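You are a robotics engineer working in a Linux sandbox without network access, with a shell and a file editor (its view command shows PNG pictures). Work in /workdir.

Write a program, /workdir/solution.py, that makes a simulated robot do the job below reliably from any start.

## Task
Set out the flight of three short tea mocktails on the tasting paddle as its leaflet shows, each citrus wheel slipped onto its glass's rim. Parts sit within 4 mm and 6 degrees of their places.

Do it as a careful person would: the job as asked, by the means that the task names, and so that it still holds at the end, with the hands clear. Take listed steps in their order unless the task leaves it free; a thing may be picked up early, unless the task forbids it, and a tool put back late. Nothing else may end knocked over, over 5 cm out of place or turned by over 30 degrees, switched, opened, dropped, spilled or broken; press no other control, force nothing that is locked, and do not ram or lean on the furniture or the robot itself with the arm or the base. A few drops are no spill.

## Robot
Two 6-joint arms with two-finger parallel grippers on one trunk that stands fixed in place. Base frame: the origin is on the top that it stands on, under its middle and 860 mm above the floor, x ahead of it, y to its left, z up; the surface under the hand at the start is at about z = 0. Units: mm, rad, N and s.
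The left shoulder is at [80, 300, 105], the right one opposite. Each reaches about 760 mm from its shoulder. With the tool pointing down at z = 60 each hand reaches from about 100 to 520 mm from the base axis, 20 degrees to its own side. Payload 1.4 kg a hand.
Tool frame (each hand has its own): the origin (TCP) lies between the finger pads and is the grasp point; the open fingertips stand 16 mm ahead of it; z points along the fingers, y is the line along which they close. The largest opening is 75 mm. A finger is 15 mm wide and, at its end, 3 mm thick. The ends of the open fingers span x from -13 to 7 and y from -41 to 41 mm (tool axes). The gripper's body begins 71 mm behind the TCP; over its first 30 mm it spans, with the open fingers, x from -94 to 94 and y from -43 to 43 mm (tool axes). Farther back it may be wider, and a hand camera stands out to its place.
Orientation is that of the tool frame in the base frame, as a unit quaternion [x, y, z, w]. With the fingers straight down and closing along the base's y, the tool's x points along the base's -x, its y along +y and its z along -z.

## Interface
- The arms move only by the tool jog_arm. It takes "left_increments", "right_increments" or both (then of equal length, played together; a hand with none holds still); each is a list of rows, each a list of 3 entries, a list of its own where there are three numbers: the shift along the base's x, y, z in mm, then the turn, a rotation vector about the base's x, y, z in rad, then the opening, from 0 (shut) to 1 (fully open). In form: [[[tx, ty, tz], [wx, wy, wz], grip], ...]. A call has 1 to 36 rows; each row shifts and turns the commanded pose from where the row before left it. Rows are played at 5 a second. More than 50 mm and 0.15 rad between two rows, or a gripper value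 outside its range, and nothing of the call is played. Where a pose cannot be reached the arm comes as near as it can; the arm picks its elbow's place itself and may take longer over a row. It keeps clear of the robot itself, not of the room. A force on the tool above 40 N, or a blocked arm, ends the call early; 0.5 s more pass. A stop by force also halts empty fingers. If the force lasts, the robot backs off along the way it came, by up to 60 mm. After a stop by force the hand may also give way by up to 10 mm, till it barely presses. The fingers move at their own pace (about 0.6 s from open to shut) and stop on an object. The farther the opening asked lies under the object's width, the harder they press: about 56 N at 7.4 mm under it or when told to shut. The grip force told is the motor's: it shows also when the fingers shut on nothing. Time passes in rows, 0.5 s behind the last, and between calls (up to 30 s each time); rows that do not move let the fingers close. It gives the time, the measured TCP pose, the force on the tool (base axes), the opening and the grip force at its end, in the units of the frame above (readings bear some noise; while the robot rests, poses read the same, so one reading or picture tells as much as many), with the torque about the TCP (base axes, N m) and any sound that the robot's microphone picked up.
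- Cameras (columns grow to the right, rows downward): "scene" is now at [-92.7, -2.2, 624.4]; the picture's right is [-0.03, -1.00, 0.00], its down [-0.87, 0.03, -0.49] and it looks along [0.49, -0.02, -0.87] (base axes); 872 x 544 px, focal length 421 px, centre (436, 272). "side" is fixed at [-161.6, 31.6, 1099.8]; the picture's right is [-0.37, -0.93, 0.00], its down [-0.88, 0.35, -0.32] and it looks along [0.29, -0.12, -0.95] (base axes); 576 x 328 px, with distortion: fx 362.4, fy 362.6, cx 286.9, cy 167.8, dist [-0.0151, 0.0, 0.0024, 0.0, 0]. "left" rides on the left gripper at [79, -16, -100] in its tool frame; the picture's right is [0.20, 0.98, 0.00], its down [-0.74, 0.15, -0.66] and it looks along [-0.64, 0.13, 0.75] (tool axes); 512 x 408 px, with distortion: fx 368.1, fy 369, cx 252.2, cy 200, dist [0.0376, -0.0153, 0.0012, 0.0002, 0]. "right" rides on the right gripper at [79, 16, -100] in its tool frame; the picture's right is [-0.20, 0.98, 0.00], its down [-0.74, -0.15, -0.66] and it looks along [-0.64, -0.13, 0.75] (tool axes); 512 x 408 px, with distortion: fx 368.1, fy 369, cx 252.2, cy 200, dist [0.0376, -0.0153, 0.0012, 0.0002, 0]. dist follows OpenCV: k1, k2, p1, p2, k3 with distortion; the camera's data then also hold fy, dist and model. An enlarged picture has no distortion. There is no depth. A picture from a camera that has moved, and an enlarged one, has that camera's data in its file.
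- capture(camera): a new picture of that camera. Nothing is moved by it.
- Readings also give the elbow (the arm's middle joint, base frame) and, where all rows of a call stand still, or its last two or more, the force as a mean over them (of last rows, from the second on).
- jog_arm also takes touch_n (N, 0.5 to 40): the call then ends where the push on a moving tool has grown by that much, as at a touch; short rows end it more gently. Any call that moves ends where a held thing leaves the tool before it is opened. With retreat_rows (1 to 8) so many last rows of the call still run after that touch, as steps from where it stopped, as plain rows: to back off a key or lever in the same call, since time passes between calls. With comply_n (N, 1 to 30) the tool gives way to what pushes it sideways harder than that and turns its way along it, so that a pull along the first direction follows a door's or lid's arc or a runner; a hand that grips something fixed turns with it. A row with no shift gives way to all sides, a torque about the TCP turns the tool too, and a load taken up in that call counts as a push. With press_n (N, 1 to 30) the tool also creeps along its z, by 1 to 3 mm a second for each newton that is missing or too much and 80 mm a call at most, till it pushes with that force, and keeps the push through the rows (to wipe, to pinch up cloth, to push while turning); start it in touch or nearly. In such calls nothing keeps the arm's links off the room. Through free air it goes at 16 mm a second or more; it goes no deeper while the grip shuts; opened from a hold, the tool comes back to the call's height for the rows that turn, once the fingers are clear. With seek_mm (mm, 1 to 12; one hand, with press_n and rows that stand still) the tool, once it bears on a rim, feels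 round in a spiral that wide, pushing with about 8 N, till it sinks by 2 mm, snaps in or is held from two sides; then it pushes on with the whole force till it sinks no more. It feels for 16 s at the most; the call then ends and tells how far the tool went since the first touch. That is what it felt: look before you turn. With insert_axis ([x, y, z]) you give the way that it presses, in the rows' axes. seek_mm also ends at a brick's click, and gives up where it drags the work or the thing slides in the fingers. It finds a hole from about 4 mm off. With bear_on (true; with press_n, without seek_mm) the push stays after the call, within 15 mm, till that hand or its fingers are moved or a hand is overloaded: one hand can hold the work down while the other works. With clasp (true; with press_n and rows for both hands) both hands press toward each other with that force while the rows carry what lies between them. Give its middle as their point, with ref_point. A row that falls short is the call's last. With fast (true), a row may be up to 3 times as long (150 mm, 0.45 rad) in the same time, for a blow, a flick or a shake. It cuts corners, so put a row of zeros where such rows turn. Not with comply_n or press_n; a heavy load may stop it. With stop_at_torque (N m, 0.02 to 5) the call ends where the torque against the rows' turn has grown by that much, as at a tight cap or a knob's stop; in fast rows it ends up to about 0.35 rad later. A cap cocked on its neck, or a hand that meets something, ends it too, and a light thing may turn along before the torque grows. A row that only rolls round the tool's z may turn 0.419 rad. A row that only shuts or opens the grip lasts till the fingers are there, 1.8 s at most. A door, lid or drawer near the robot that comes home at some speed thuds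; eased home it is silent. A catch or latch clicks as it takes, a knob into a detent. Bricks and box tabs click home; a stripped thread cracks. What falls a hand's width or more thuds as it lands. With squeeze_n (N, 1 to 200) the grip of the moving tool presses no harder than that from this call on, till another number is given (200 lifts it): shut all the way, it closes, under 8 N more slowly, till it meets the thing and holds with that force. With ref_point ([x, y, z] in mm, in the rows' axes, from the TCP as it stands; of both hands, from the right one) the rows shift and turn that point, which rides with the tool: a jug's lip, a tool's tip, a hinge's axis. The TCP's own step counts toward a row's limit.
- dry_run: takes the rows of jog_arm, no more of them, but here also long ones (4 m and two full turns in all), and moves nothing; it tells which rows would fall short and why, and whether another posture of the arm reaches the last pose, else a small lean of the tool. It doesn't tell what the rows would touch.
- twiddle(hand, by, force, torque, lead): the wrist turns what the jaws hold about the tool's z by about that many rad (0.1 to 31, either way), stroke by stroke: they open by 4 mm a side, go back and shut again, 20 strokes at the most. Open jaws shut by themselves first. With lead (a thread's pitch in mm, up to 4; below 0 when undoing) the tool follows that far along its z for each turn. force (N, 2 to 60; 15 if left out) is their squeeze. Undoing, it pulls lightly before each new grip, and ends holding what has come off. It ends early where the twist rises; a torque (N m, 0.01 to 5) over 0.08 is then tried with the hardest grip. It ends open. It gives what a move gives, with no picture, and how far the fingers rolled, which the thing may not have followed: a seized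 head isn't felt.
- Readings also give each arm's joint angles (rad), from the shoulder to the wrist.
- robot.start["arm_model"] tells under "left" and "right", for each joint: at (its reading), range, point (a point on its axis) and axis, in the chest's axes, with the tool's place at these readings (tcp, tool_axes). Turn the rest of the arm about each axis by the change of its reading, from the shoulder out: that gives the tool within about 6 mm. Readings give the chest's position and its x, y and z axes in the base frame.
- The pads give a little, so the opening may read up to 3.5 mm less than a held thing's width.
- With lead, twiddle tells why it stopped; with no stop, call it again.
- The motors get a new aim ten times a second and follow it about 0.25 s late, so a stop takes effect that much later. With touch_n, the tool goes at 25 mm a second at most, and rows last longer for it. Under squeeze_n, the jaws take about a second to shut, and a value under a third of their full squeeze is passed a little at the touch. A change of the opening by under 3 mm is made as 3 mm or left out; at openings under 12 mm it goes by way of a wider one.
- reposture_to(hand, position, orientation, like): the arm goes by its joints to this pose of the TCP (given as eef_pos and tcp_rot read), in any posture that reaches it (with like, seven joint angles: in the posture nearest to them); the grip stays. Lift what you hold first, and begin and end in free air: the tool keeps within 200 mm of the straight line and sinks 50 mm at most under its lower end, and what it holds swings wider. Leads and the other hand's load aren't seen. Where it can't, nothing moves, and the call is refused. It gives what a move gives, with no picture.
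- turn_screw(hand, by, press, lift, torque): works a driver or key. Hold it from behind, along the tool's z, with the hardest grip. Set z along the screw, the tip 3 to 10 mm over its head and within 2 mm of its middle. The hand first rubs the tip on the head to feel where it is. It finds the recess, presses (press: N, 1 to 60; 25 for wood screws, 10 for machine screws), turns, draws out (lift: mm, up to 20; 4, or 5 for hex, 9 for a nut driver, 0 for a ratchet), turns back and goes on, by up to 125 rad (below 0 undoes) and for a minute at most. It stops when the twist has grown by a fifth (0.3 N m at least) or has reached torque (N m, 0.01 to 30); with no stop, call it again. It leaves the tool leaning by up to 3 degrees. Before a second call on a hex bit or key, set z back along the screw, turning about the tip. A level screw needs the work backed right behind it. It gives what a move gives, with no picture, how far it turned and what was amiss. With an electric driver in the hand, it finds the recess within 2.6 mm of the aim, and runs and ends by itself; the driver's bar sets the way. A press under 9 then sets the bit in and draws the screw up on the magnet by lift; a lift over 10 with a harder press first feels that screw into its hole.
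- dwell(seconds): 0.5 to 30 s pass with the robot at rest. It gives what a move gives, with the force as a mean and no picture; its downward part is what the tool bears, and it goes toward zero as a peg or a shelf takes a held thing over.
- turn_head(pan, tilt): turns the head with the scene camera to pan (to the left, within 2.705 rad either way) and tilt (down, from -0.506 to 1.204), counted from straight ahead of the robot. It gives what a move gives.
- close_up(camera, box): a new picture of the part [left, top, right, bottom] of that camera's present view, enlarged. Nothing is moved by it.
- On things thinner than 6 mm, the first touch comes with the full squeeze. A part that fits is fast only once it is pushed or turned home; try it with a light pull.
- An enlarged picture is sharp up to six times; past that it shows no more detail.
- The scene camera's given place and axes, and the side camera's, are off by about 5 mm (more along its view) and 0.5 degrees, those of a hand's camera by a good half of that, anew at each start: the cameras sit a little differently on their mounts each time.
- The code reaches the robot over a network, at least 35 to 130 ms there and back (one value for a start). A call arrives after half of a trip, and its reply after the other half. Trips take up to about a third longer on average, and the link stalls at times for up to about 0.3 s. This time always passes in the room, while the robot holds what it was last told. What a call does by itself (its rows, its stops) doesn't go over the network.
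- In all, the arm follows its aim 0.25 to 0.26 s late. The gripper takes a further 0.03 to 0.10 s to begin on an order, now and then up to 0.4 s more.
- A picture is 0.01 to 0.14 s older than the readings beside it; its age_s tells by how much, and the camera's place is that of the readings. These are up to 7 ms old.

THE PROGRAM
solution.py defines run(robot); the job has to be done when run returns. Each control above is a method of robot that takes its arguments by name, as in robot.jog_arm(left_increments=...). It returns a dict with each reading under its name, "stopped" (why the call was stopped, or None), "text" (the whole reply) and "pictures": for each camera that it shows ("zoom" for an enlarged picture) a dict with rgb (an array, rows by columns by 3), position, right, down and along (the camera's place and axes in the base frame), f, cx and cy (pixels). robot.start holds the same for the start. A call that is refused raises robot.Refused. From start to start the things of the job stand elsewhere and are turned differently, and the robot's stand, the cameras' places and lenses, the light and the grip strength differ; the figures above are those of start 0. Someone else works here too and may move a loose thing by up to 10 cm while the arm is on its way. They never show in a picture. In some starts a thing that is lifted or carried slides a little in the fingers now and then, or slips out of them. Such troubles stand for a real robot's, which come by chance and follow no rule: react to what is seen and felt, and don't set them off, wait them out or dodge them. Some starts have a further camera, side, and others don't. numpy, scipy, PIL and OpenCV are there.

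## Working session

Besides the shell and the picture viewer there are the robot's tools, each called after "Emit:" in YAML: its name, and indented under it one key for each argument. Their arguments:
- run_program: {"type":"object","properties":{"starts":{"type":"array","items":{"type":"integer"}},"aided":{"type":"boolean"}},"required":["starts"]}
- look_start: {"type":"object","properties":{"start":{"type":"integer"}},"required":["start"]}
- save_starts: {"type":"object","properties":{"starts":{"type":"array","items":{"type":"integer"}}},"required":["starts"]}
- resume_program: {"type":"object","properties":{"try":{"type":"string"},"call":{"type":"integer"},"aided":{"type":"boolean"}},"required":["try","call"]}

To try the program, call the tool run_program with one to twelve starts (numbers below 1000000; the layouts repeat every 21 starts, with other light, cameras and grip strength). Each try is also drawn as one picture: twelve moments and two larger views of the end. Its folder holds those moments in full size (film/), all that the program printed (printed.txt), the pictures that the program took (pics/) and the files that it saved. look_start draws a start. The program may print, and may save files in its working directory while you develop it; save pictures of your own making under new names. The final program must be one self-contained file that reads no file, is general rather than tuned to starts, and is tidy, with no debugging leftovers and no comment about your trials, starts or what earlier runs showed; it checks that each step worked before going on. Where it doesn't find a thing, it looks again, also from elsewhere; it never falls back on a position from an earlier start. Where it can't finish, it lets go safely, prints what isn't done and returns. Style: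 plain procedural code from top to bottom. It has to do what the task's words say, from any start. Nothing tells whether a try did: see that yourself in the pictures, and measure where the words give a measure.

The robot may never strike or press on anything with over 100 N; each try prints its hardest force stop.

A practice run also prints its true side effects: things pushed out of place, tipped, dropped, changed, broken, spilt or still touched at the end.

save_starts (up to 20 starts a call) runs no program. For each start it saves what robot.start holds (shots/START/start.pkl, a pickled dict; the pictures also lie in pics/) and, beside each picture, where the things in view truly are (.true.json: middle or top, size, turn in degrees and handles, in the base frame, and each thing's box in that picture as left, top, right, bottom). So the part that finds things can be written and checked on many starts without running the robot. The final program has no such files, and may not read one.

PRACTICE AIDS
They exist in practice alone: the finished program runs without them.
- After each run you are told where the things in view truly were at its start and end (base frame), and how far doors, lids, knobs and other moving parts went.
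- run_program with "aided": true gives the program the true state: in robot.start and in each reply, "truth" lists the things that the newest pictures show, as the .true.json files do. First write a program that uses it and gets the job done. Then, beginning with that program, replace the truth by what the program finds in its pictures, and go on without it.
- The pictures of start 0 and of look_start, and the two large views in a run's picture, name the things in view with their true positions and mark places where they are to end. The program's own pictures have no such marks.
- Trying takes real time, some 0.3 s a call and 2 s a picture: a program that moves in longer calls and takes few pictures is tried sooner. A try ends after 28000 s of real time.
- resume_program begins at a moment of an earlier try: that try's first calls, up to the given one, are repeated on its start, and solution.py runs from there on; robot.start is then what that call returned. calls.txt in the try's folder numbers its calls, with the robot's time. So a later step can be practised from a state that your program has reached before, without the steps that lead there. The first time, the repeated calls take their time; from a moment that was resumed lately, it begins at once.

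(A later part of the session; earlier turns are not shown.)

View /workdir/tmp/a.png

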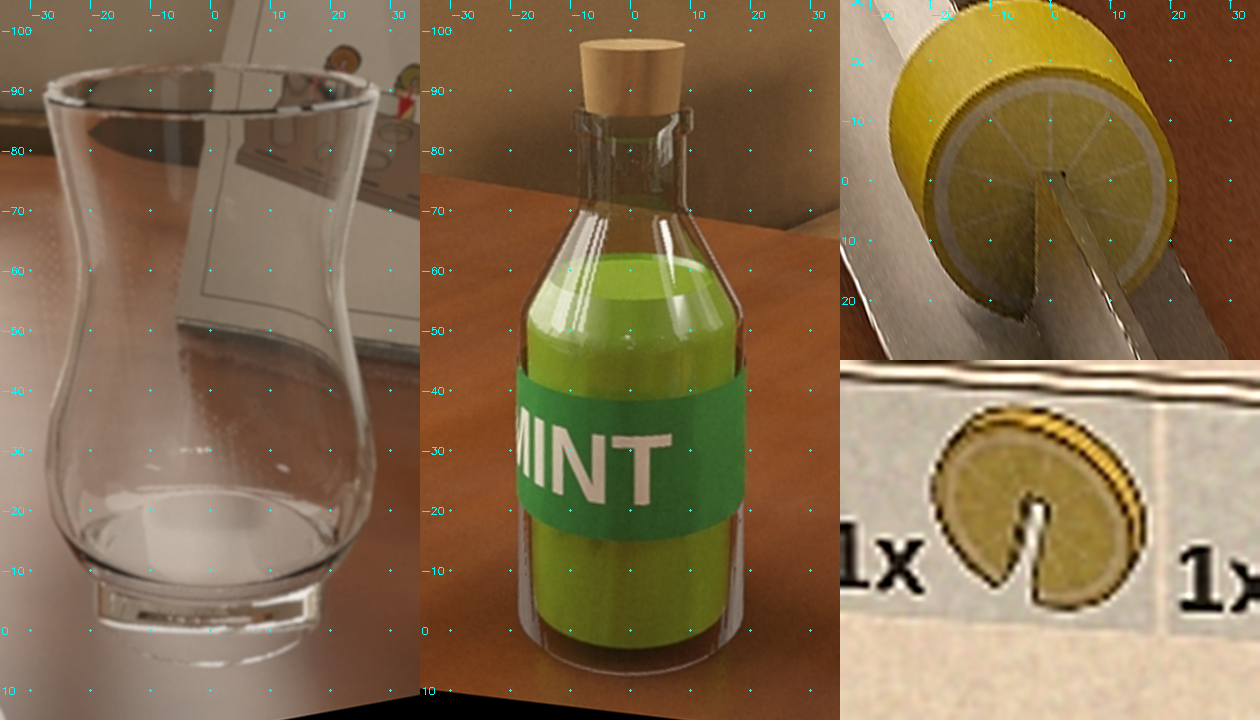

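```bash
cd /workdir; ls . dev tmp runs; wc -l dev/*.py
```

```text
.:
dev
pics
runs
shots
solution.py
start0
tmp

dev:
exp1.py
exp2.py
exp3.py
exp4.py
expc.py
kin.py
logw.py
mont.py
off.py
p1_base.py
p2_shapes.py
p3_est.py
p4_see.py
pf.py
tl.py

runs:
002_start0
003_start14
004_start0
005_start0
005_start4
005_start9
006_start0
007_start0

tmp:
D.pkl
a.png
b.png
b.py
f.py
g.py
j.py
k.py
m.py
m0.png
m1.png
m2.png
m3.png
m4.png
o.py
t.py
w.py
   27 dev/exp1.py
   27 dev/exp2.py
   22 dev/exp3.py
   23 dev/exp4.py
   19 dev/expc.py
   36 dev/kin.py
   29 dev/logw.py
    9 dev/mont.py
   32 dev/off.py
  130 dev/p1_base.py
  178 dev/p2_shapes.py
  165 dev/p3_est.py
  162 dev/p4_see.py
   61 dev/pf.py
   30 dev/tl.py
  950 total
```

```bash
cd /workdir; cat dev/p1_base.py dev/p2_shapes.py
```

```text
"""Sets out the flight of three tea mocktails on the tasting paddle, in the leaflet's order.

The outline of every part is known. Outlines are fitted to enlarged pictures, and each fit
updates one common estimate of where the parts, the cameras and the soft arms truly are.
Each part is taken with a grasp that keeps clear of its neighbours, lined up over its place
by sight, lowered, let go and looked at again. Units are mm, rad and N.
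"""
from types import SimpleNamespace as Record

import cv2
import numpy as np
from numpy.linalg import inv, norm
from scipy.spatial import ConvexHull
from scipy.spatial.transform import Rotation

DEG = np.pi / 180
UP = np.array([0.0, 0.0, 1.0])
SIDE = {"left": 1, "right": -1}


# ---------------------------------------------------------------- frames

def frame(shift=(0, 0, 0), turn=(0, 0, 0)):
    pose = np.eye(4)
    pose[:3, :3] = cv2.Rodrigues(np.array(turn, float))[0]
    pose[:3, 3] = shift
    return pose


def nudge(six):
    return frame(six[:3], six[3:])


def turn_of(pose):
    return Rotation.from_matrix(pose[:3, :3]).as_rotvec()


def six_of(pose):
    return np.r_[pose[:3, 3], turn_of(pose)]


def carried(pose, points):
    return np.asarray(points, float) @ pose[:3, :3].T + pose[:3, 3]


def unit(vectors):
    return vectors / (norm(vectors, axis=-1, keepdims=True) + 1e-9)


def lean_of(pose):
    return np.arccos(np.clip(pose[2, 2], -1, 1))


def yaw_of(pose):
    return np.arctan2(pose[1, 0], pose[0, 0])


def hand_turn(heading, tilt):
    """Fingers down, leaning forward by tilt, with the hand's camera looking along heading."""
    return frame(turn=heading * UP) @ frame(turn=(0, np.pi - tilt, 0))


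# ---------------------------------------------------------------- the arms

# Joints: swing, shoulder, elbow, wrist pitch, wrist yaw, roll.
LINKS = np.array([264.0, 252.3, 73.7])
ELBOW_BEND = 0.2401
SHOULDER = np.array([20.0, 0.0, 105.0])
WRIST_TO_TCP = np.array([44.3, 0.0, 166.6])
JOINT_LOW = np.array([-2.5, -1.53, 0.04, -1.535, -1.53, -2.06])
JOINT_HIGH = np.array([2.5, 2.05, 3.05, 1.535, 1.53, 2.06])


def arm_base(hand):
    return np.array([60.0, 300.0 * SIDE[hand], 0.0])


def arm_points(hand, joints):
    """The shoulder, the elbow and the two joints of the wrist."""
    pitch = np.cumsum(joints[1:4]) - [0, ELBOW_BEND, 0]
    steps = LINKS[:, None] * np.c_[np.sin(pitch), np.zeros(3), np.cos(pitch)]
    return carried(frame(arm_base(hand), joints[0] * UP), np.cumsum(np.vstack([SHOULDER, steps]), 0))


def forward(hand, joints):
    pose = (frame(arm_points(hand, joints)[3], joints[0] * UP) @ frame(turn=(0, joints[1:4].sum(), 0))
            @ frame(turn=(joints[4], 0, 0)) @ frame(turn=joints[5] * UP))
    return pose @ frame(WRIST_TO_TCP)


def inverse(hand, pose):
    """The joint angles for a pose of the tool; not numbers where the arm is too short."""
    wrist = carried(pose, -WRIST_TO_TCP) - arm_base(hand)
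    swing = np.arctan2(wrist[1], wrist[0])
    rest = frame(turn=-swing * UP) @ pose
    pitch = np.arctan2(rest[0, 2], rest[2, 2]) % (2 * np.pi)
    out = np.hypot(wrist[0], wrist[1]) - SHOULDER[0] - LINKS[2] * np.sin(pitch)
    rise = wrist[2] - SHOULDER[2] - LINKS[2] * np.cos(pitch)
    cosine = (out ** 2 + rise ** 2 - LINKS[0] ** 2 - LINKS[1] ** 2) / (2 * LINKS[0] * LINKS[1])
    bend = np.arccos(cosine) if abs(cosine) < 0.97 else np.nan
    shoulder = np.arctan2(out, rise) - np.arctan2(LINKS[1] * np.sin(bend), LINKS[0] + LINKS[1] * np.cos(bend))
    elbow = bend + ELBOW_BEND
    return np.array([swing, shoulder, elbow, pitch - shoulder - elbow,
                     -np.arcsin(np.clip(rest[1, 2], -1, 1)), np.arctan2(rest[1, 0], rest[1, 1])])


def joint_room(joints):
    """How far the nearest joint is from its limit; negative where the pose is out of reach."""
    return np.nan_to_num(np.minimum(joints - JOINT_LOW, JOINT_HIGH - joints).min(), nan=-1.0)


def joint_axes(hand, joints):
    """Each joint's axis and a point on it."""
    points = arm_points(hand, joints)
    swung = frame(turn=joints[0] * UP)
    wrist = swung @ frame(turn=(0, joints[1:4].sum(), 0)) @ frame(turn=(joints[4], 0, 0))
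    axes = np.array([UP, swung[:3, 1], swung[:3, 1], swung[:3, 1], wrist[:3, 0], wrist[:3, 2]])
    return axes, np.vstack([arm_base(hand), points, points[3]])


def gravity_levers(hand, joints):
    """The moment of the arm's own weight about each joint, roughly in N m."""
    axes, points = joint_axes(hand, joints)
    weights = [(2, 10.0, points[2]), (3, 8.0, points[3]), (6, 8.0, carried(forward(hand, joints), [-40, 0, -110]))]
    moments = np.zeros(6)
    for count, weight, place in weights:
        moments[:count] += (np.cross(place - points, -weight * UP / 1000) * axes).sum(1)[:count]
    return moments


# ---------------------------------------------------------------- solids

def solid(corners):
    """A convex body, as its corners, its bounding planes and a sphere around it."""
    corners = np.array(corners, float)
    middle = (corners.min(0) + corners.max(0)) / 2
    planes = np.unique(ConvexHull(corners).equations.round(4), axis=0)
    return Record(corners=corners, planes=planes, middle=middle, radius=norm(corners - middle, axis=1).max())


def box(xs, ys, zs):
    return solid([(x, y, z) for x in xs for y in ys for z in zs])


def ring(radius, z, count):
    angles = (np.arange(count) + 0.5) * 2 * np.pi / count
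    return np.c_[radius * np.cos(angles), radius * np.sin(angles), np.full(count, float(z))]


def drum(profile, pose=np.eye(4)):
    return solid(carried(pose, np.vstack([ring(radius, z, 16) for radius, z in profile])))


def skin(body, spacing=8.0):
    """Points spread over the surface of a solid."""
    points = [body.corners]
    for a, b, c in body.corners[ConvexHull(body.corners).simplices]:
        count = int(max(norm(a - b), norm(b - c), norm(c - a)) / spacing) + 1
        i, j = np.array([(i, j) for i in range(count + 1) for j in range(count + 1 - i)]).T / count
        points.append(a + np.outer(i, b - a) + np.outer(j, c - a))
    points = np.vstack(points)
    first = np.unique(np.round(points / spacing), axis=0, return_index=True)[1]
    return np.vstack([body.corners, points[first]])


# ---------------------------------------------------------------- outlines
# An outline is an array of rows: a point on an edge and the edge's direction, in the part's
# own frame. What is seen depends on the eye, which is given in the same frame.

def line(start, end, spacing=4.0):
    start, end = np.array(start, float), np.array(end, float)
    count = max(1, round(norm(end - start) / spacing))
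    points = start + np.outer((np.arange(count) + 0.5) / count, end - start)
    return np.c_[points, np.tile(unit(end - start), (count, 1))]


def circle(radius, z, count=32, centre=(0, 0)):
    points = ring(radius, z, count)
    return np.c_[points + [*centre, 0], unit(np.cross(UP, points))]


def near_arc(radius, z, eye, count=32):
    edge = circle(radius, z, count)
    return edge[((eye - edge[:, :3])[:, :2] * edge[:, :2]).sum(1) > 0]


def flanks(profile, eye, spacing=4.0):
    """The two side contours of a body of revolution."""
    rows = [np.zeros((0, 6))]
    distance, bearing = np.hypot(eye[0], eye[1]), np.arctan2(eye[1], eye[0])
    for (r0, z0), (r1, z1) in zip(profile, profile[1:]):
        cosine = (r0 + (r1 - r0) / (z1 - z0) * (eye[2] - z0)) / distance
        if abs(cosine) < 0.9:
            for angle in bearing + np.arccos(cosine) * np.array([-1, 1]):
                out = np.array([np.cos(angle), np.sin(angle), 0])
                rows.append(line(r0 * out + z0 * UP, r1 * out + z1 * UP, spacing))
    return np.vstack(rows)


def seen_in_hollow(edge, eye, within_mouth):
    """The rows of an edge below the paddle's top that are seen through the hollow's mouth."""
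    points = edge[:, :3]
    share = (PADDLE_TOP - points[:, 2]) / (eye[2] - points[:, 2])
    return edge[within_mouth(points + share[:, None] * (eye - points))]


# The paddle's frame: x toward the handle, y toward the flasks' wells, z up from the table.
PADDLE_TOP = 18.0
CHAMFER = 1.5
COLUMNS = (-100.0, 0.0, 100.0)
FLASK_WELL = Record(y=48.7, radius=19.6, floor=6.0)
GLASS_WELL = Record(y=-17.7, radius=20.6, floor=10.0)
SLOT = Record(y=-63.9, half_length=28.8, half_width=1.3, floor=6.0)


def paddle_outline(eye):
    top, low = PADDLE_TOP, PADDLE_TOP - CHAMFER
    corners = [(-155, -78, top), (155, -78, top), (155, 78, top), (-155, 78, top)]
    rows = [line(corners[k - 1], corners[k], 10) for k in range(4)]
    for x in COLUMNS:
        for well in (FLASK_WELL, GLASS_WELL):
            centre, mouth = (x, well.y), well.radius + CHAMFER
            rows.append(circle(mouth, top, 24, centre))
            rows.append(seen_in_hollow(circle(well.radius, low, 24, centre), eye,
                                       lambda at: norm(at[:, :2] - centre, axis=1) < mouth - 1.2))
        for rim, z in ((CHAMFER, top), (0, low)):
            a, b = SLOT.half_length + rim, SLOT.half_width + rim
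            corners = np.array([(-a, -b, z), (a, -b, z), (a, b, z), (-a, b, z)]) + (x, SLOT.y, 0)
            edge = np.vstack([line(corners[k - 1], corners[k], 7) for k in range(4)])
            half = np.array([SLOT.half_length, SLOT.half_width]) + CHAMFER + (0.1 if rim else -1.0)
            rows.append(seen_in_hollow(edge, eye, lambda at: (abs(at[:, :2] - (x, SLOT.y)) < half).all(1)))
    return np.vstack(rows)


def flask_outline(eye):
    return np.vstack([circle(8.7, 97, 20), flanks([(8.1, 88), (8.7, 97)], eye, 3),
                      near_arc(19.2, 44, eye), near_arc(19.2, 20, eye), near_arc(19, 0, eye),
                      flanks([(19, 0), (19, 52), (9, 70)], eye)])


GLASS_PROFILE = [(20.0, 9.0), (25.5, 16.0), (28.5, 26.0), (27.3, 37.0), (22.7, 58.0), (24.3, 72.0), (29.0, 90.0)]


def glass_outline(eye):
    return np.vstack([circle(28.0, 90, 56), flanks(GLASS_PROFILE, eye), circle(19.0, 12), near_arc(20.0, 0, eye)])


def ball_outline(eye):
    distance = norm(eye)
    across = unit(np.cross(eye, [1, 0.1, 0]))
    axes = np.array([across, np.cross(eye / distance, across), eye / distance])
    edge = circle(15 * np.sqrt(1 - (15 / distance) ** 2), 15 ** 2 / distance, 40)
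    return np.c_[edge[:, :3] @ axes, edge[:, 3:] @ axes]


def wheel_outline(eye):
    """The wheel's faces look along y, and its slit opens downward."""
    face = 3.0 * np.sign(eye[1])
    near, far, pith = [circle(radius, y, 40)[:, [0, 2, 1, 3, 5, 4]] for radius, y in ((21, face), (21, -face), (19, face))]
    far = far[((eye - far[:, :3]) * far[:, :3])[:, [0, 2]].sum(1) > 0]
    rims = np.vstack([near, far] + [pith] * int(abs(unit(eye)[1]) > 0.25))
    slit = [line((1.8 * side, face, 1), (5 * side, face, -20)) for side in (-1, 1)]
    return np.vstack([rims[(rims[:, 2] > 0) | (abs(rims[:, 0]) > 6)]] + slit)


def card_outline(eye):
    """The card's faces look along y; its origin is the middle of its lower edge."""
    face, end = np.sign(eye[1]), 28 * np.sign(eye[0])
    corners = [(-28, face, 0), (28, face, 0), (28, face, 40), (-28, face, 40)]
    rows = [line(corners[k - 1], corners[k], 3) for k in range(4)] + [line((-28, -face, 40), (28, -face, 40), 3)]
    return np.vstack(rows + [line((end, -face, 0), (end, -face, 40), 3)] * int(abs(eye[0]) > 28))


# A finger's cross sections, from its tip back: z, least and most x, inner and outer y.
FINGER = np.array([(16, -6, 3, 0, 2.0), (-9, -30, 5, 0, 6.5), (-34, -58, 6, 1.5, 17.0), (-64, -94, 7, 3, 27.0)])


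def finger_solid(first, side):
    return solid([(x, side * y, z) for z, x0, x1, y0, y1 in FINGER[first:first + 2] for x in (x0, x1) for y in (y0, y1)])


FINGER_SOLIDS = {side: [finger_solid(first, side) for first in range(3)] for side in (-1, 1)}
HAND_SOLIDS = [box((-94, 7), (-45, 45), (-98, -64)), drum([(32, -190), (32, -98)], frame((-44.3, 0, 0)))]
CAMERA_SOLIDS = {hand: [box((70, 104), sorted((-SIDE[hand], -35 * SIDE[hand])), (-126, -92)),
                        box((-15, 75), sorted((5 * SIDE[hand], -22 * SIDE[hand])), (-120, -105))] for hand in SIDE}

# For each kind of part: its outline; its solids; how far the outline may be off; the height of
# its origin where it waits; points that show its colour; the turns under which it looks different.
SHAPES = {
    "paddle": Record(outline=paddle_outline, slack=0.15, height=0.0, turns=np.arange(0, 360, 4) * DEG, patch=None,
                     solids=[box((-155, 155), (-78, 78), (0, 18)), box((155, 215), (-18, 18), (0, 18))]),
    "flask": Record(outline=flask_outline, slack=0.25, height=0.0, turns=[0.0],
                    patch=np.vstack([ring(9, z, 6) for z in (35, 47, 58)]),
                    solids=[drum([(19, 0), (19, 52), (9, 70)]), drum([(9.5, 70), (9.5, 97)])]),
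    "glass": Record(outline=glass_outline, slack=0.5, height=0.0, turns=[0.0], patch=None,
                    solids=[drum([(20, 0), (28.5, 20), (28.5, 32), (22.7, 58)]), drum([(22.7, 58), (29, 90)])]),
    "ball": Record(outline=ball_outline, slack=0.2, height=15.0, turns=[0.0],
                   patch=np.vstack([ring(9, 0, 8), ring(4, 5, 4)]),
                   solids=[drum([(6, -14), (13, -8), (15, 0), (13, 8), (6, 14)])]),
    "wheel": Record(outline=wheel_outline, slack=0.2, height=27.5, turns=np.arange(0, 180, 10) * DEG,
                    patch=np.array([(20 * np.sin(a), 0, 20 * np.cos(a)) for a in np.linspace(-1.2, 1.2, 9)]),
                    solids=[drum([(21, -3), (21, 3)], frame(turn=(90 * DEG, 0, 0)))]),
    "card": Record(outline=card_outline, slack=0.2, height=6.0, turns=np.arange(0, 180, 6) * DEG,
                   patch=np.array([(x, 0, z) for x in (-24, -12, 0, 12, 24) for z in (17, 38)]),
                   solids=[box((-28, 28), (-1, 1), (0, 40))]),
}
```

```bash
cd /workdir; cat dev/p3_est.py dev/p4_see.py
```

```text
# ---------------------------------------------------------------- the common estimate
# world.x holds small corrections, in named blocks, and world.cov how uncertain they are.

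JOINT_PLAY = np.array([2.5, 2.0, 2.5, 4.0, 5.0, 5.0]) / 1000


def spread(shift, turn):
    """Standard deviations of a pose, from mm and degrees (one value or three for each)."""
    return np.r_[np.broadcast_to(shift, 3), np.broadcast_to(turn, 3) * DEG]


def set_block(world, name, deviations):
    """Starts a block anew: no correction, this uncertainty, and no ties to the others."""
    if name not in world.blocks:
        world.blocks[name] = len(world.x) + np.arange(len(deviations))
        world.x, world.cov = np.pad(world.x, (0, len(deviations))), np.pad(world.cov, (0, len(deviations)))
    block = world.blocks[name]
    world.x[block] = world.cov[block, :] = world.cov[:, block] = 0
    world.cov[block, block] = np.square(deviations)


def loosen(world, name, deviations):
    block = world.blocks[name]
    world.cov[block, block] += np.square(deviations)


def put(world, thing, parent, pose, deviations):
    """Notes that a thing is at this pose in its parent: None (the table), a hand or the paddle."""
    thing.parent, thing.pose = parent, pose
    set_block(world, thing.name, deviations)


def joint_errors(world, hand, levers, x):
    return x[world.blocks[hand + " zero"]] + x[world.blocks[hand + " play"]] + x[world.blocks[hand + " sag"]] * levers


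def pose_of(world, name, x=None):
    """Where a hand or a thing truly is."""
    x = world.x if x is None else x
    if name is None:
        return np.eye(4)
    if name in SIDE:
        arm = world.arms[name]
        return forward(name, arm.joints + joint_errors(world, name, arm.levers, x))
    thing = world.things[name]
    return pose_of(world, thing.parent, x) @ thing.pose @ nudge(x[world.blocks[name]])


def camera_pose(world, camera, x=None):
    x = world.x if x is None else x
    mount = world.cameras[camera].mount @ nudge(x[world.blocks[camera + " camera"]])
    return pose_of(world, camera if camera in SIDE else None, x) @ mount


def sensitivity(world, relative):
    """A pose that depends on the estimate, and its change (in its own axes) with each entry."""
    pose = relative(world.x)
    back, slopes = inv(pose), np.zeros((6, len(world.x)))
    for index in range(len(world.x)):
        x = world.x.copy()
        x[index] += 1e-6
        change = (back @ relative(x) - np.eye(4)) / 1e-6
        slopes[:, index] = np.r_[change[:3, 3], change[2, 1], change[0, 2], change[1, 0]]
    return pose, slopes


def update(world, slopes, information, pull):
    """A Kalman step for evidence about slopes @ x, given as information and information @ error."""
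    gain = world.cov @ slopes.T @ inv(np.eye(len(pull)) + information @ slopes @ world.cov @ slopes.T)
    world.x += gain @ pull
    world.cov -= gain @ information @ slopes @ world.cov
    world.cov = (world.cov + world.cov.T) / 2


def note_readings(world, reply):
    for hand, arm in world.arms.items():
        turn = Rotation.from_quat(reply[hand + "_tcp_rot"]).as_rotvec()
        joints = inverse(hand, frame(reply[hand + "_eef_pos"], turn))
        moved = abs(joints - arm.joints)
        kept = np.exp(-np.maximum(moved - 0.001, 0) / 0.02)
        play = world.blocks[hand + " play"]
        world.x[play] *= kept
        world.cov[play, :] *= kept[:, None]
        world.cov[:, play] *= kept
        loosen(world, hand + " play", JOINT_PLAY * np.sqrt(1 - kept ** 2))
        arm.joints, arm.levers = joints, gravity_levers(hand, joints)
        arm.width, arm.force = reply[hand + "_width"], np.array(reply[hand + "_ft_force"])


def given_pose(picture):
    pose = np.eye(4)
    pose[:3, :3] = Rotation.from_matrix(np.array([picture[axis] for axis in ("right", "down", "along")]).T).as_matrix()
    pose[:3, 3] = picture["position"]
    return pose


def new_world(robot):
    world = Record(robot=robot, x=np.zeros(0), cov=np.zeros((0, 0)), blocks={}, things={}, arms={}, cameras={},
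                   random=np.random.default_rng(0))
    for hand in SIDE:
        world.arms[hand] = Record(joints=np.zeros(6), way=np.zeros(6), grip=1.0, load=None)
        set_block(world, hand + " zero", np.array([1.2, 1.5, 1.5, 2.5, 2.5, 2.5]) * DEG)
        set_block(world, hand + " play", JOINT_PLAY)
        set_block(world, hand + " sag", np.array([0.0, 2.0, 2.0, 8.0, 8.0, 8.0]) / 1000)
        set_block(world, hand + " camera", spread(2.5, 0.35))
    set_block(world, "scene camera", spread((4, 4, 9), 0.5))
    note_readings(world, robot.start)
    for camera in ("scene", *SIDE):
        picture = robot.start["pictures"][camera]
        carrier = pose_of(world, camera if camera in SIDE else None)
        world.cameras[camera] = Record(mount=inv(carrier) @ given_pose(picture), f=picture["f"],
                                       centre=np.array([picture["cx"], picture["cy"]]),
                                       size=np.array(picture["rgb"].shape[1::-1]))
    return world


# ---------------------------------------------------------------- what stands where

def hand_bodies(hand, tool, width, with_camera=True):
    bodies = [(tool @ frame((0, side * width / 2, 0)), body) for side in (-1, 1) for body in FINGER_SOLIDS[side]]
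    return bodies + [(tool, body) for body in HAND_SOLIDS + CAMERA_SOLIDS[hand] * with_camera]


UPPER_ARM, FOREARM, WRIST = [drum([(radius, -25), (radius, length + 20)]) for radius, length in zip((38, 40, 42), LINKS)]
ARM_FOOT = drum([(44, 0), (44, 120)])


def arm_bodies(hand, joints):
    """The arm's foot and its three links."""
    points = arm_points(hand, joints)
    pitch = np.cumsum(joints[1:4]) - [0, ELBOW_BEND, 0]
    links = [(frame(points[k], joints[0] * UP) @ frame(turn=(0, pitch[k], 0)), body)
             for k, body in enumerate((UPPER_ARM, FOREARM, WRIST))]
    return [(frame(arm_base(hand)), ARM_FOOT)] + links


def true_joints(world, hand):
    arm = world.arms[hand]
    return arm.joints + joint_errors(world, hand, arm.levers, world.x)


def robot_bodies(world, hand, with_camera=True):
    return (arm_bodies(hand, true_joints(world, hand))
            + hand_bodies(hand, pose_of(world, hand), world.arms[hand].width, with_camera))


def thing_bodies(world, things):
    return [(pose_of(world, thing.name), body) for thing in things if thing.pose is not None
            for body in thing.shape.solids + thing.stand]


def hidden(points, eye, bodies, margin=1.5):
    """Which points have one of the bodies between themselves and the eye."""
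    blocked = np.zeros(len(points), bool)
    for pose, body in bodies:
        back = inv(pose)
        at_eye = body.planes[:, :3] @ carried(back, eye) + body.planes[:, 3] - margin
        at_point = carried(back, points) @ body.planes[:, :3].T + body.planes[:, 3] - margin
        crossing = at_eye / (at_eye - at_point + 1e-9)
        enter = np.where(at_point < at_eye, crossing, 0).max(1)
        leave = np.where(at_point > at_eye, crossing, 1).min(1)
        blocked |= np.maximum(enter, 0) < np.minimum(leave, 1)
    return blocked


# ---------------------------------------------------------------- pictures

def project(lens, points):
    """Pixel places of points in a camera's frame; the first pixel's middle is (0.5, 0.5)."""
    return lens.centre + lens.f * points[..., :2] / np.maximum(points[..., 2:], 1.0)


def prepared(camera, shot):
    """A picture with its map of edges: their strength by direction, as cosine and sine of twice the angle."""
    shade = np.log(cv2.GaussianBlur(shot["rgb"].astype(np.float32), (0, 0), 0.9) + 12)
    dx, dy = cv2.Scharr(shade, -1, 1, 0) / 32, cv2.Scharr(shade, -1, 0, 1) / 32
    tensor = cv2.GaussianBlur(np.dstack([(dx * dx - dy * dy).sum(2), 2 * (dx * dy).sum(2)]), (0, 0), 0.7)
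    energy = norm(tensor, axis=2, keepdims=True)
    grain = max(6 * float(np.percentile(energy, 35)), 1e-4)
    return Record(camera=camera, rgb=shot["rgb"], shade=shade, f=shot["f"], centre=np.array([shot["cx"], shot["cy"]]),
                  size=np.array(shade.shape[1::-1]), tensor=tensor / grain, edges={0: tensor / (energy + grain)})


def edge_map(picture, blur):
    """The map of edges, spread out by about so many pixels."""
    level = max(0, round(np.log2(max(blur, 0.1)) + 0.5))
    if level not in picture.edges:
        sigma = 2 ** (level - 0.5)
        picture.edges[level] = cv2.GaussianBlur(picture.edges[0], (0, 0), sigma) * np.float32(np.hypot(1, sigma / 2.5))
    return picture.edges[level]


def sample(image, pixels):
    return cv2.remap(image, (pixels - 0.5).astype(np.float32), None, cv2.INTER_LINEAR)


def take_picture(world, camera, points=None):
    """An enlarged picture that just holds these points, or the camera's whole view."""
    lens = world.cameras[camera]
    middle, half = lens.size / 2, lens.size / 2
    if points is not None:
        pixels = np.clip(project(lens, carried(inv(camera_pose(world, camera)), points)), 0, lens.size)
        share = np.clip((np.ptp(pixels, axis=0) / lens.size).max() * 1.1, 1 / 5.5, 1)
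        half = lens.size * share / 2
        middle = np.clip((pixels.min(0) + pixels.max(0)) / 2, half, lens.size - half)
    reply = world.robot.close_up(camera=camera, box=[int(v) for v in np.r_[middle - half, middle + half]])
    return prepared(camera, reply["pictures"]["zoom"])


# ---------------------------------------------------------------- fitting outlines

def drawn(picture, edge, relative):
    """An outline in a picture: pixels, normals, and how each pixel moves along its normal with the pose."""
    points = carried(relative, edge[:, :3])
    pixels = project(picture, points)
    along = unit(project(picture, points + 0.1 * edge[:, 3:] @ relative[:3, :3].T) - pixels)
    normals = np.c_[along[:, 1], -along[:, 0]]
    depth = np.maximum(points[:, 2:], 1.0)
    push = (picture.f / depth * np.c_[normals, -(normals * points[:, :2]).sum(1, keepdims=True) / depth]) @ relative[:3, :3]
    return pixels, normals, np.c_[push, np.cross(edge[:, :3], push)]


def doubled(normals):
    return np.c_[normals[:, 0] ** 2 - normals[:, 1] ** 2, 2 * normals[:, 0] * normals[:, 1]].astype(np.float32)


def moved_pixels(picture, points, relative, guesses):
    """Pixels of the points for each of many small changes of the pose."""
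    moves = np.stack([np.tile(axis, (len(points), 1)) for axis in np.eye(3)] + [np.cross(axis, points) for axis in np.eye(3)])
    moves = (moves @ relative[:3, :3].T).reshape(6, -1).astype(np.float32)
    moved = (guesses.astype(np.float32) @ moves).reshape(len(guesses), -1, 3) + carried(relative, points).astype(np.float32)
    return project(picture, moved)


def edge_scores(picture, edge, relative, guesses, blur):
    found = sample(edge_map(picture, blur), moved_pixels(picture, edge[:, :3], relative, guesses))
    return found.reshape(len(guesses), -1) @ doubled(drawn(picture, edge, relative)[1]).ravel() / len(edge)


def search_near(world, picture, edge, relative, cov):
    """The change of pose, within its uncertainty, under which the outline lies best on edges."""
    edge = edge[::len(edge) // 200 + 1]
    slopes = drawn(picture, edge, relative)[2]
    stiffness = slopes.T @ slopes / len(edge)
    reach = np.sqrt(np.trace(stiffness @ cov))
    precision = inv(cov)
    guesses = world.random.multivariate_normal(np.zeros(6), 1.5 * cov, 4000, method="cholesky")
    while True:
        reach /= 2
        scores = edge_scores(picture, edge, relative, guesses, reach / 2)
        scores -= 0.004 * ((guesses @ precision) * guesses).sum(1)
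        best = guesses[np.argsort(-scores)[:40]]
        if reach < 0.7:
            return best[0]
        jitter = inv(4 * precision + stiffness * 3 / reach ** 2)
        guesses = np.vstack([best, np.repeat(best, 40, 0)
                             + world.random.multivariate_normal(np.zeros(6), jitter, 1600, method="cholesky")])


def nearest_edges(picture, pixels, normals, reach):
    """For each pixel, the distance along its normal to the best edge nearby, and that edge's strength."""
    steps = np.linspace(-2 * reach, 2 * reach, 25)
    tensor = sample(picture.tensor, pixels[:, None] + steps[:, None] * normals[:, None])
    profile = np.sqrt(np.maximum((tensor * doubled(normals)[:, None]).sum(2), 0))
    peaks = (profile[:, 1:-1] >= profile[:, :-2]) & (profile[:, 1:-1] > profile[:, 2:])
    strength = peaks * profile[:, 1:-1] ** 2 / (profile[:, 1:-1] ** 2 + 2)
    chosen = (strength * np.exp(-0.5 * (steps[1:-1] / reach) ** 2)).argmax(1)
    before, at, after = [profile[np.arange(len(pixels)), chosen + k] for k in range(3)]
    between = np.clip(0.5 * (before - after) / (before - 2 * at + after - 1e-6), -0.5, 0.5)
    return steps[chosen + 1] + between * (steps[1] - steps[0]), strength[np.arange(len(pixels)), chosen]


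def fit_outline(world, picture, outline_for, slack, relative, cov):
    """Fits an outline, starting from its pose in the camera's frame and that pose's uncertainty.

    Gives the change of pose, the evidence for the Kalman step, and the share of the outline that
    lies on edges; or None where too little of it is in view.
    """
    cov = cov + np.diag(spread(0.05, 0.01) ** 2)
    edge = outline_for(relative)
    if len(edge) < 12:
        return None
    change = search_near(world, picture, edge, relative, cov)
    edge = outline_for(relative @ nudge(change))
    if len(edge) < 12:
        return None
    noise = np.hypot(0.7, slack * picture.f / carried(relative, edge[:, :3])[:, 2].mean())
    for reach in noise * np.array([2.0, 1.6, 1.3, 1.2]):
        pixels, normals, slopes = drawn(picture, edge, relative @ nudge(change))
        offsets, strength = nearest_edges(picture, pixels, normals, reach)
        offsets = offsets + slopes @ change
        for _ in range(3):
            weights = strength / (1 + ((offsets - slopes @ change) / noise) ** 2) ** 2
            scaled = weights / noise ** 2 / np.hypot(1, weights.sum() / 25)
            information, pull = slopes.T @ (slopes * scaled[:, None]), slopes.T @ (scaled * offsets)
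            change = np.linalg.solve(information + inv(cov), pull)
    return Record(change=change, information=information, pull=pull, support=weights.mean(), count=len(edge), edge=edge)


def visible_outline(world, picture, thing):
    """A function that gives the part of a thing's outline that is in view and not covered."""
    camera = camera_pose(world, picture.camera)
    others = [other for other in world.things.values() if other is not thing and other.kind != "glass"]
    bodies = [body for hand in SIDE for body in robot_bodies(world, hand, hand != picture.camera)]
    bodies += [(pose @ frame(-2 * UP), body) if body in SHAPES["paddle"].solids else (pose, body)
               for pose, body in thing_bodies(world, others)]

    def outline_for(relative):
        edge = thing.shape.outline(inv(relative)[:3, 3])
        points = carried(relative, edge[:, :3])
        pixels = project(picture, points)
        seen = (points[:, 2] > 20) & (pixels > 4).all(1) & (pixels < picture.size - 4).all(1)
        return edge[seen & ~hidden(carried(camera, points), camera[:3, 3], bodies)]
    return outline_for


def observe(world, picture, thing):
    """Fits a thing to a picture and, where the fit is good, takes it into the estimate."""
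    relative, slopes = sensitivity(world, lambda x: inv(camera_pose(world, picture.camera, x)) @ pose_of(world, thing.name, x))
    fit = fit_outline(world, picture, visible_outline(world, picture, thing), thing.shape.slack,
                      relative, slopes @ world.cov @ slopes.T)
    if fit is None or fit.support < 0.25:
        return False
    update(world, slopes, fit.information, fit.pull)
    return True
```

```bash
cd /workdir; cat dev/off.py tmp/o.py dev/logw.py dev/expc.py
```

```text
"offline helpers: exec the program parts into this namespace"
import glob,json,pickle,os,sys,time
for _f in sorted(glob.glob('/workdir/dev/p[0-9]_*.py')): exec(compile(open(_f).read(),_f,'exec'))
np.set_printoptions(suppress=True,linewidth=220,precision=2)
def load(f):
    c=json.load(open(f[:-4]+'.json')); c['rgb']=cv2.imread(f)[:,:,::-1].copy()
    if 'dist' in c:
        K=np.array([[c['f'],0,c['cx']-.5],[0,c['fy'],c['cy']-.5],[0,0,1]]);K2=K.copy();K2[1,1]=c['f']
        c['rgb']=cv2.undistort(c['rgb'],K,np.array(c['dist']),None,K2)
    return c
def calls(run):
    L=pickle.load(open(run+'/log.pkl','rb'));fs=[f for f in sorted(glob.glob(run+'/pics/*.png'),key=lambda f:int(os.path.basename(f).split('_')[0])) if '/000_' not in f];k=0;out=[]
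    for i,(n,a,r) in enumerate(L):
        f=None
        if i and r.get('pictures'): f=fs[k];k+=1
        out.append((n,a,r,f))
    for cam in out[0][2]['pictures']: out[0][2]['pictures'][cam]['rgb']=np.zeros((544,872,3) if cam=='scene' else (408,512,3),'u1')
    return out
def kind_of(name): return name.split()[-1]
def true_pose(t):
    k=kind_of(t['name']);T=frame(t['centre'],t['yaw']*DEG*UP)
    return T@frame({'paddle':(-30,0,-9),'flask':(0,0,-48.5),'glass':(0,0,-45),'card':(0,0,-20),'wheel':(0,0,-0.3)}.get(k,(0,0,0)))
def overlay(pic,edge,rel,im=None,col=(0,255,0),s=1):
    im=cv2.resize(pic.rgb,None,fx=s,fy=s,interpolation=cv2.INTER_CUBIC) if im is None else im
    for u in project(pic,carried(rel,edge[:,:3]))*s-.5: cv2.circle(im,(int(u[0]*16),int(u[1]*16)),13,col,-1,16,4)
    return im
def save(f,im): cv2.imwrite(f,np.ascontiguousarray(im[:,:,::-1]))
def tile(ims,cols,w=None):
    if w: ims=[cv2.resize(i,(w,i.shape[0]*w//i.shape[1]),interpolation=cv2.INTER_AREA) for i in ims]
    h=max(i.shape[0] for i in ims);W=max(i.shape[1] for i in ims);ims=[cv2.copyMakeBorder(i,0,h-i.shape[0],0,W-i.shape[1],0) for i in ims]
    while len(ims)%cols: ims.append(ims[0]*0)
    return np.vstack([np.hstack(ims[i:i+cols]) for i in range(0,len(ims),cols)])
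exec(open('dev/off.py').read())
_fo=fit_outline
def fit_outline(*a):
    global last; last=_fo(*a); return last
ims=[]
for st in(0,4,9):
    C=calls(f'runs/005_start{st}');w=new_world(Record(start=C[0][2]))
    for k,t in enumerate(C[0][2]['truth']):
        kd=kind_of(t['name']);th=Record(name=t['name']+str(k),kind=kd,shape=SHAPES[kd],stand=[]);w.things[th.name]=th
        put(w,th,None,true_pose(t),spread((.35,.35,.02 if kd not in('wheel','card') else 1),(.01,.01,.35) if kd not in('wheel','card') else 2))
    pad=list(w.things.values())[0];n=0
    for nm,a,r,f in C[1:]:
        if 'left_eef_pos' in r: note_readings(w,r)
        if not f: continue
        c=load(f);cam=a['camera'];pic=prepared(cam,c)
        if cam=='scene':
            w.cameras[cam].mount=given_pose(c)
            if nm=='capture':continue
        t0=time.time();p0=pose_of(w,cam) if cam!='scene' else None
        ok=observe(w,pic,pad)
        if cam=='scene':
            s='%s pad %s '%(f[-12:-9],last and (round(last.support,2),last.count));im=pic.rgb.copy()
            if last: overlay(pic,last.edge,inv(camera_pose(w,cam))@pose_of(w,pad.name),im)
            for th in list(w.things.values())[1:]:
                observe(w,pic,th)
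                if last: s+='%s %.2f/%d '%(th.kind[:2],last.support,last.count);overlay(pic,last.edge,inv(camera_pose(w,cam))@pose_of(w,th.name),im)
            if st==0: print(s,w.x[w.blocks['scene camera']]/spread(1,1));ims.append(im)
        elif st==0 and (n:=n+1)%3==1: print(cam,ok,'%.2f %d'%(last.support,last.count),six_of(inv(p0)@pose_of(w,cam))/spread(1,1),'%.1fs'%(time.time()-t0))
    for h in SIDE: print(st,h,w.x[w.blocks[h+' zero']]/DEG,1000*w.x[w.blocks[h+' sag']],w.x[w.blocks[h+' camera']]/spread(1,1))
save('tmp/a.png',tile([ims[i] for i in(2,3,5,6)],2))

import pickle as _pk, sys as _sys, traceback as _tb
class _Log:
    def __init__(s,robot):
        s.r=robot; s.start=robot.start; s.Refused=robot.Refused; s.L=[('start',{},s.strip(robot.start))]
    def strip(s,r):
        d=dict(r); d['pictures']={k:{a:b for a,b in v.items() if a!='rgb'} for k,v in r.get('pictures',{}).items()}; return d
    def __getattr__(s,n):
        def f(**k):
            try: r=getattr(s.r,n)(**k)
            except s.Refused as e:
                s.L.append((n,k,{'refused':str(e)})); raise
            s.L.append((n,k,s.strip(r))); return r
        return f
_run=run
def run(robot):
    lg=_Log(robot); globals()['_LG']=lg; so=_sys.stdout; fo=open('log.txt','w')
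    class W:
        nl=True
        def write(s,t):
            if s.nl and t.strip(): fo.write('[%d] '%(len(lg.L)-1))
            fo.write(t); fo.flush(); s.nl=t.endswith('\n')
        def flush(s): pass
    _sys.stdout=W()
    try: _run(lg)
    except Exception:
        t=_tb.format_exc(); print(t); so.write(t[-600:])
    finally:
        _sys.stdout=so; fo.close(); _pk.dump(lg.L,open('log.pkl','wb'))
def pose(r,h): return np.array(r[h+'_eef_pos']),Rot.from_quat(r[h+'_tcp_rot']).as_matrix()
class X:
    def __init__(s,robot):
        s.r=robot; r=robot.start; s.cmd={h:pose(r,h) for h in('left','right')}; s.cam=r['pictures'].get('scene')
        s.arm={h:Arm(r,h) for h in('left','right')}
    def go(s,h,p,R,g,step=25,**k):
        p0,R0=s.cmd[h]; dp=np.array(p)-p0; w=vr(R@R0.T)
        n=int(max(np.linalg.norm(dp)/step,np.linalg.norm(w)/.12))+1
        r=s.r.jog_arm(**{h+'_increments':[[list(dp/n),list(w/n),g]]*n+[[[0,0,0],[0,0,0],g]]*2},**k)
        s.cmd[h]=(np.array(p,float),R); pm,Rm=pose(r,h)
        print(h,r['t'],r['stopped'],'err',(pm-p).round(1),np.degrees(vr(Rm@R.T)).round(1),r[h+'_ft_force'],r[h+'_width'],r[h+'_grasp_force'])
        return r
    def zoom(s,p,half=110,c=None,camera='scene'):
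        c=c or s.cam
        v=np.array(p)-c['position']; z=v@c['along']; u=c['cx']+c['f']*(v@c['right'])/z; w=c['cy']+c['f']*(v@c['down'])/z
        H,W=c['rgb'].shape[:2]; hh=min(half*c['f']/z,H/2); hw=hh*W/H; u=np.clip(u,hw,W-hw); w=np.clip(w,hh,H-hh); box=[int(u-hw),int(w-hh),int(u+hw),int(w+hh)]
        return s.r.close_up(camera=camera,box=box)
    def scene(s):
        r=s.r.capture(camera='scene'); s.cam=r['pictures']['scene']; return r
```

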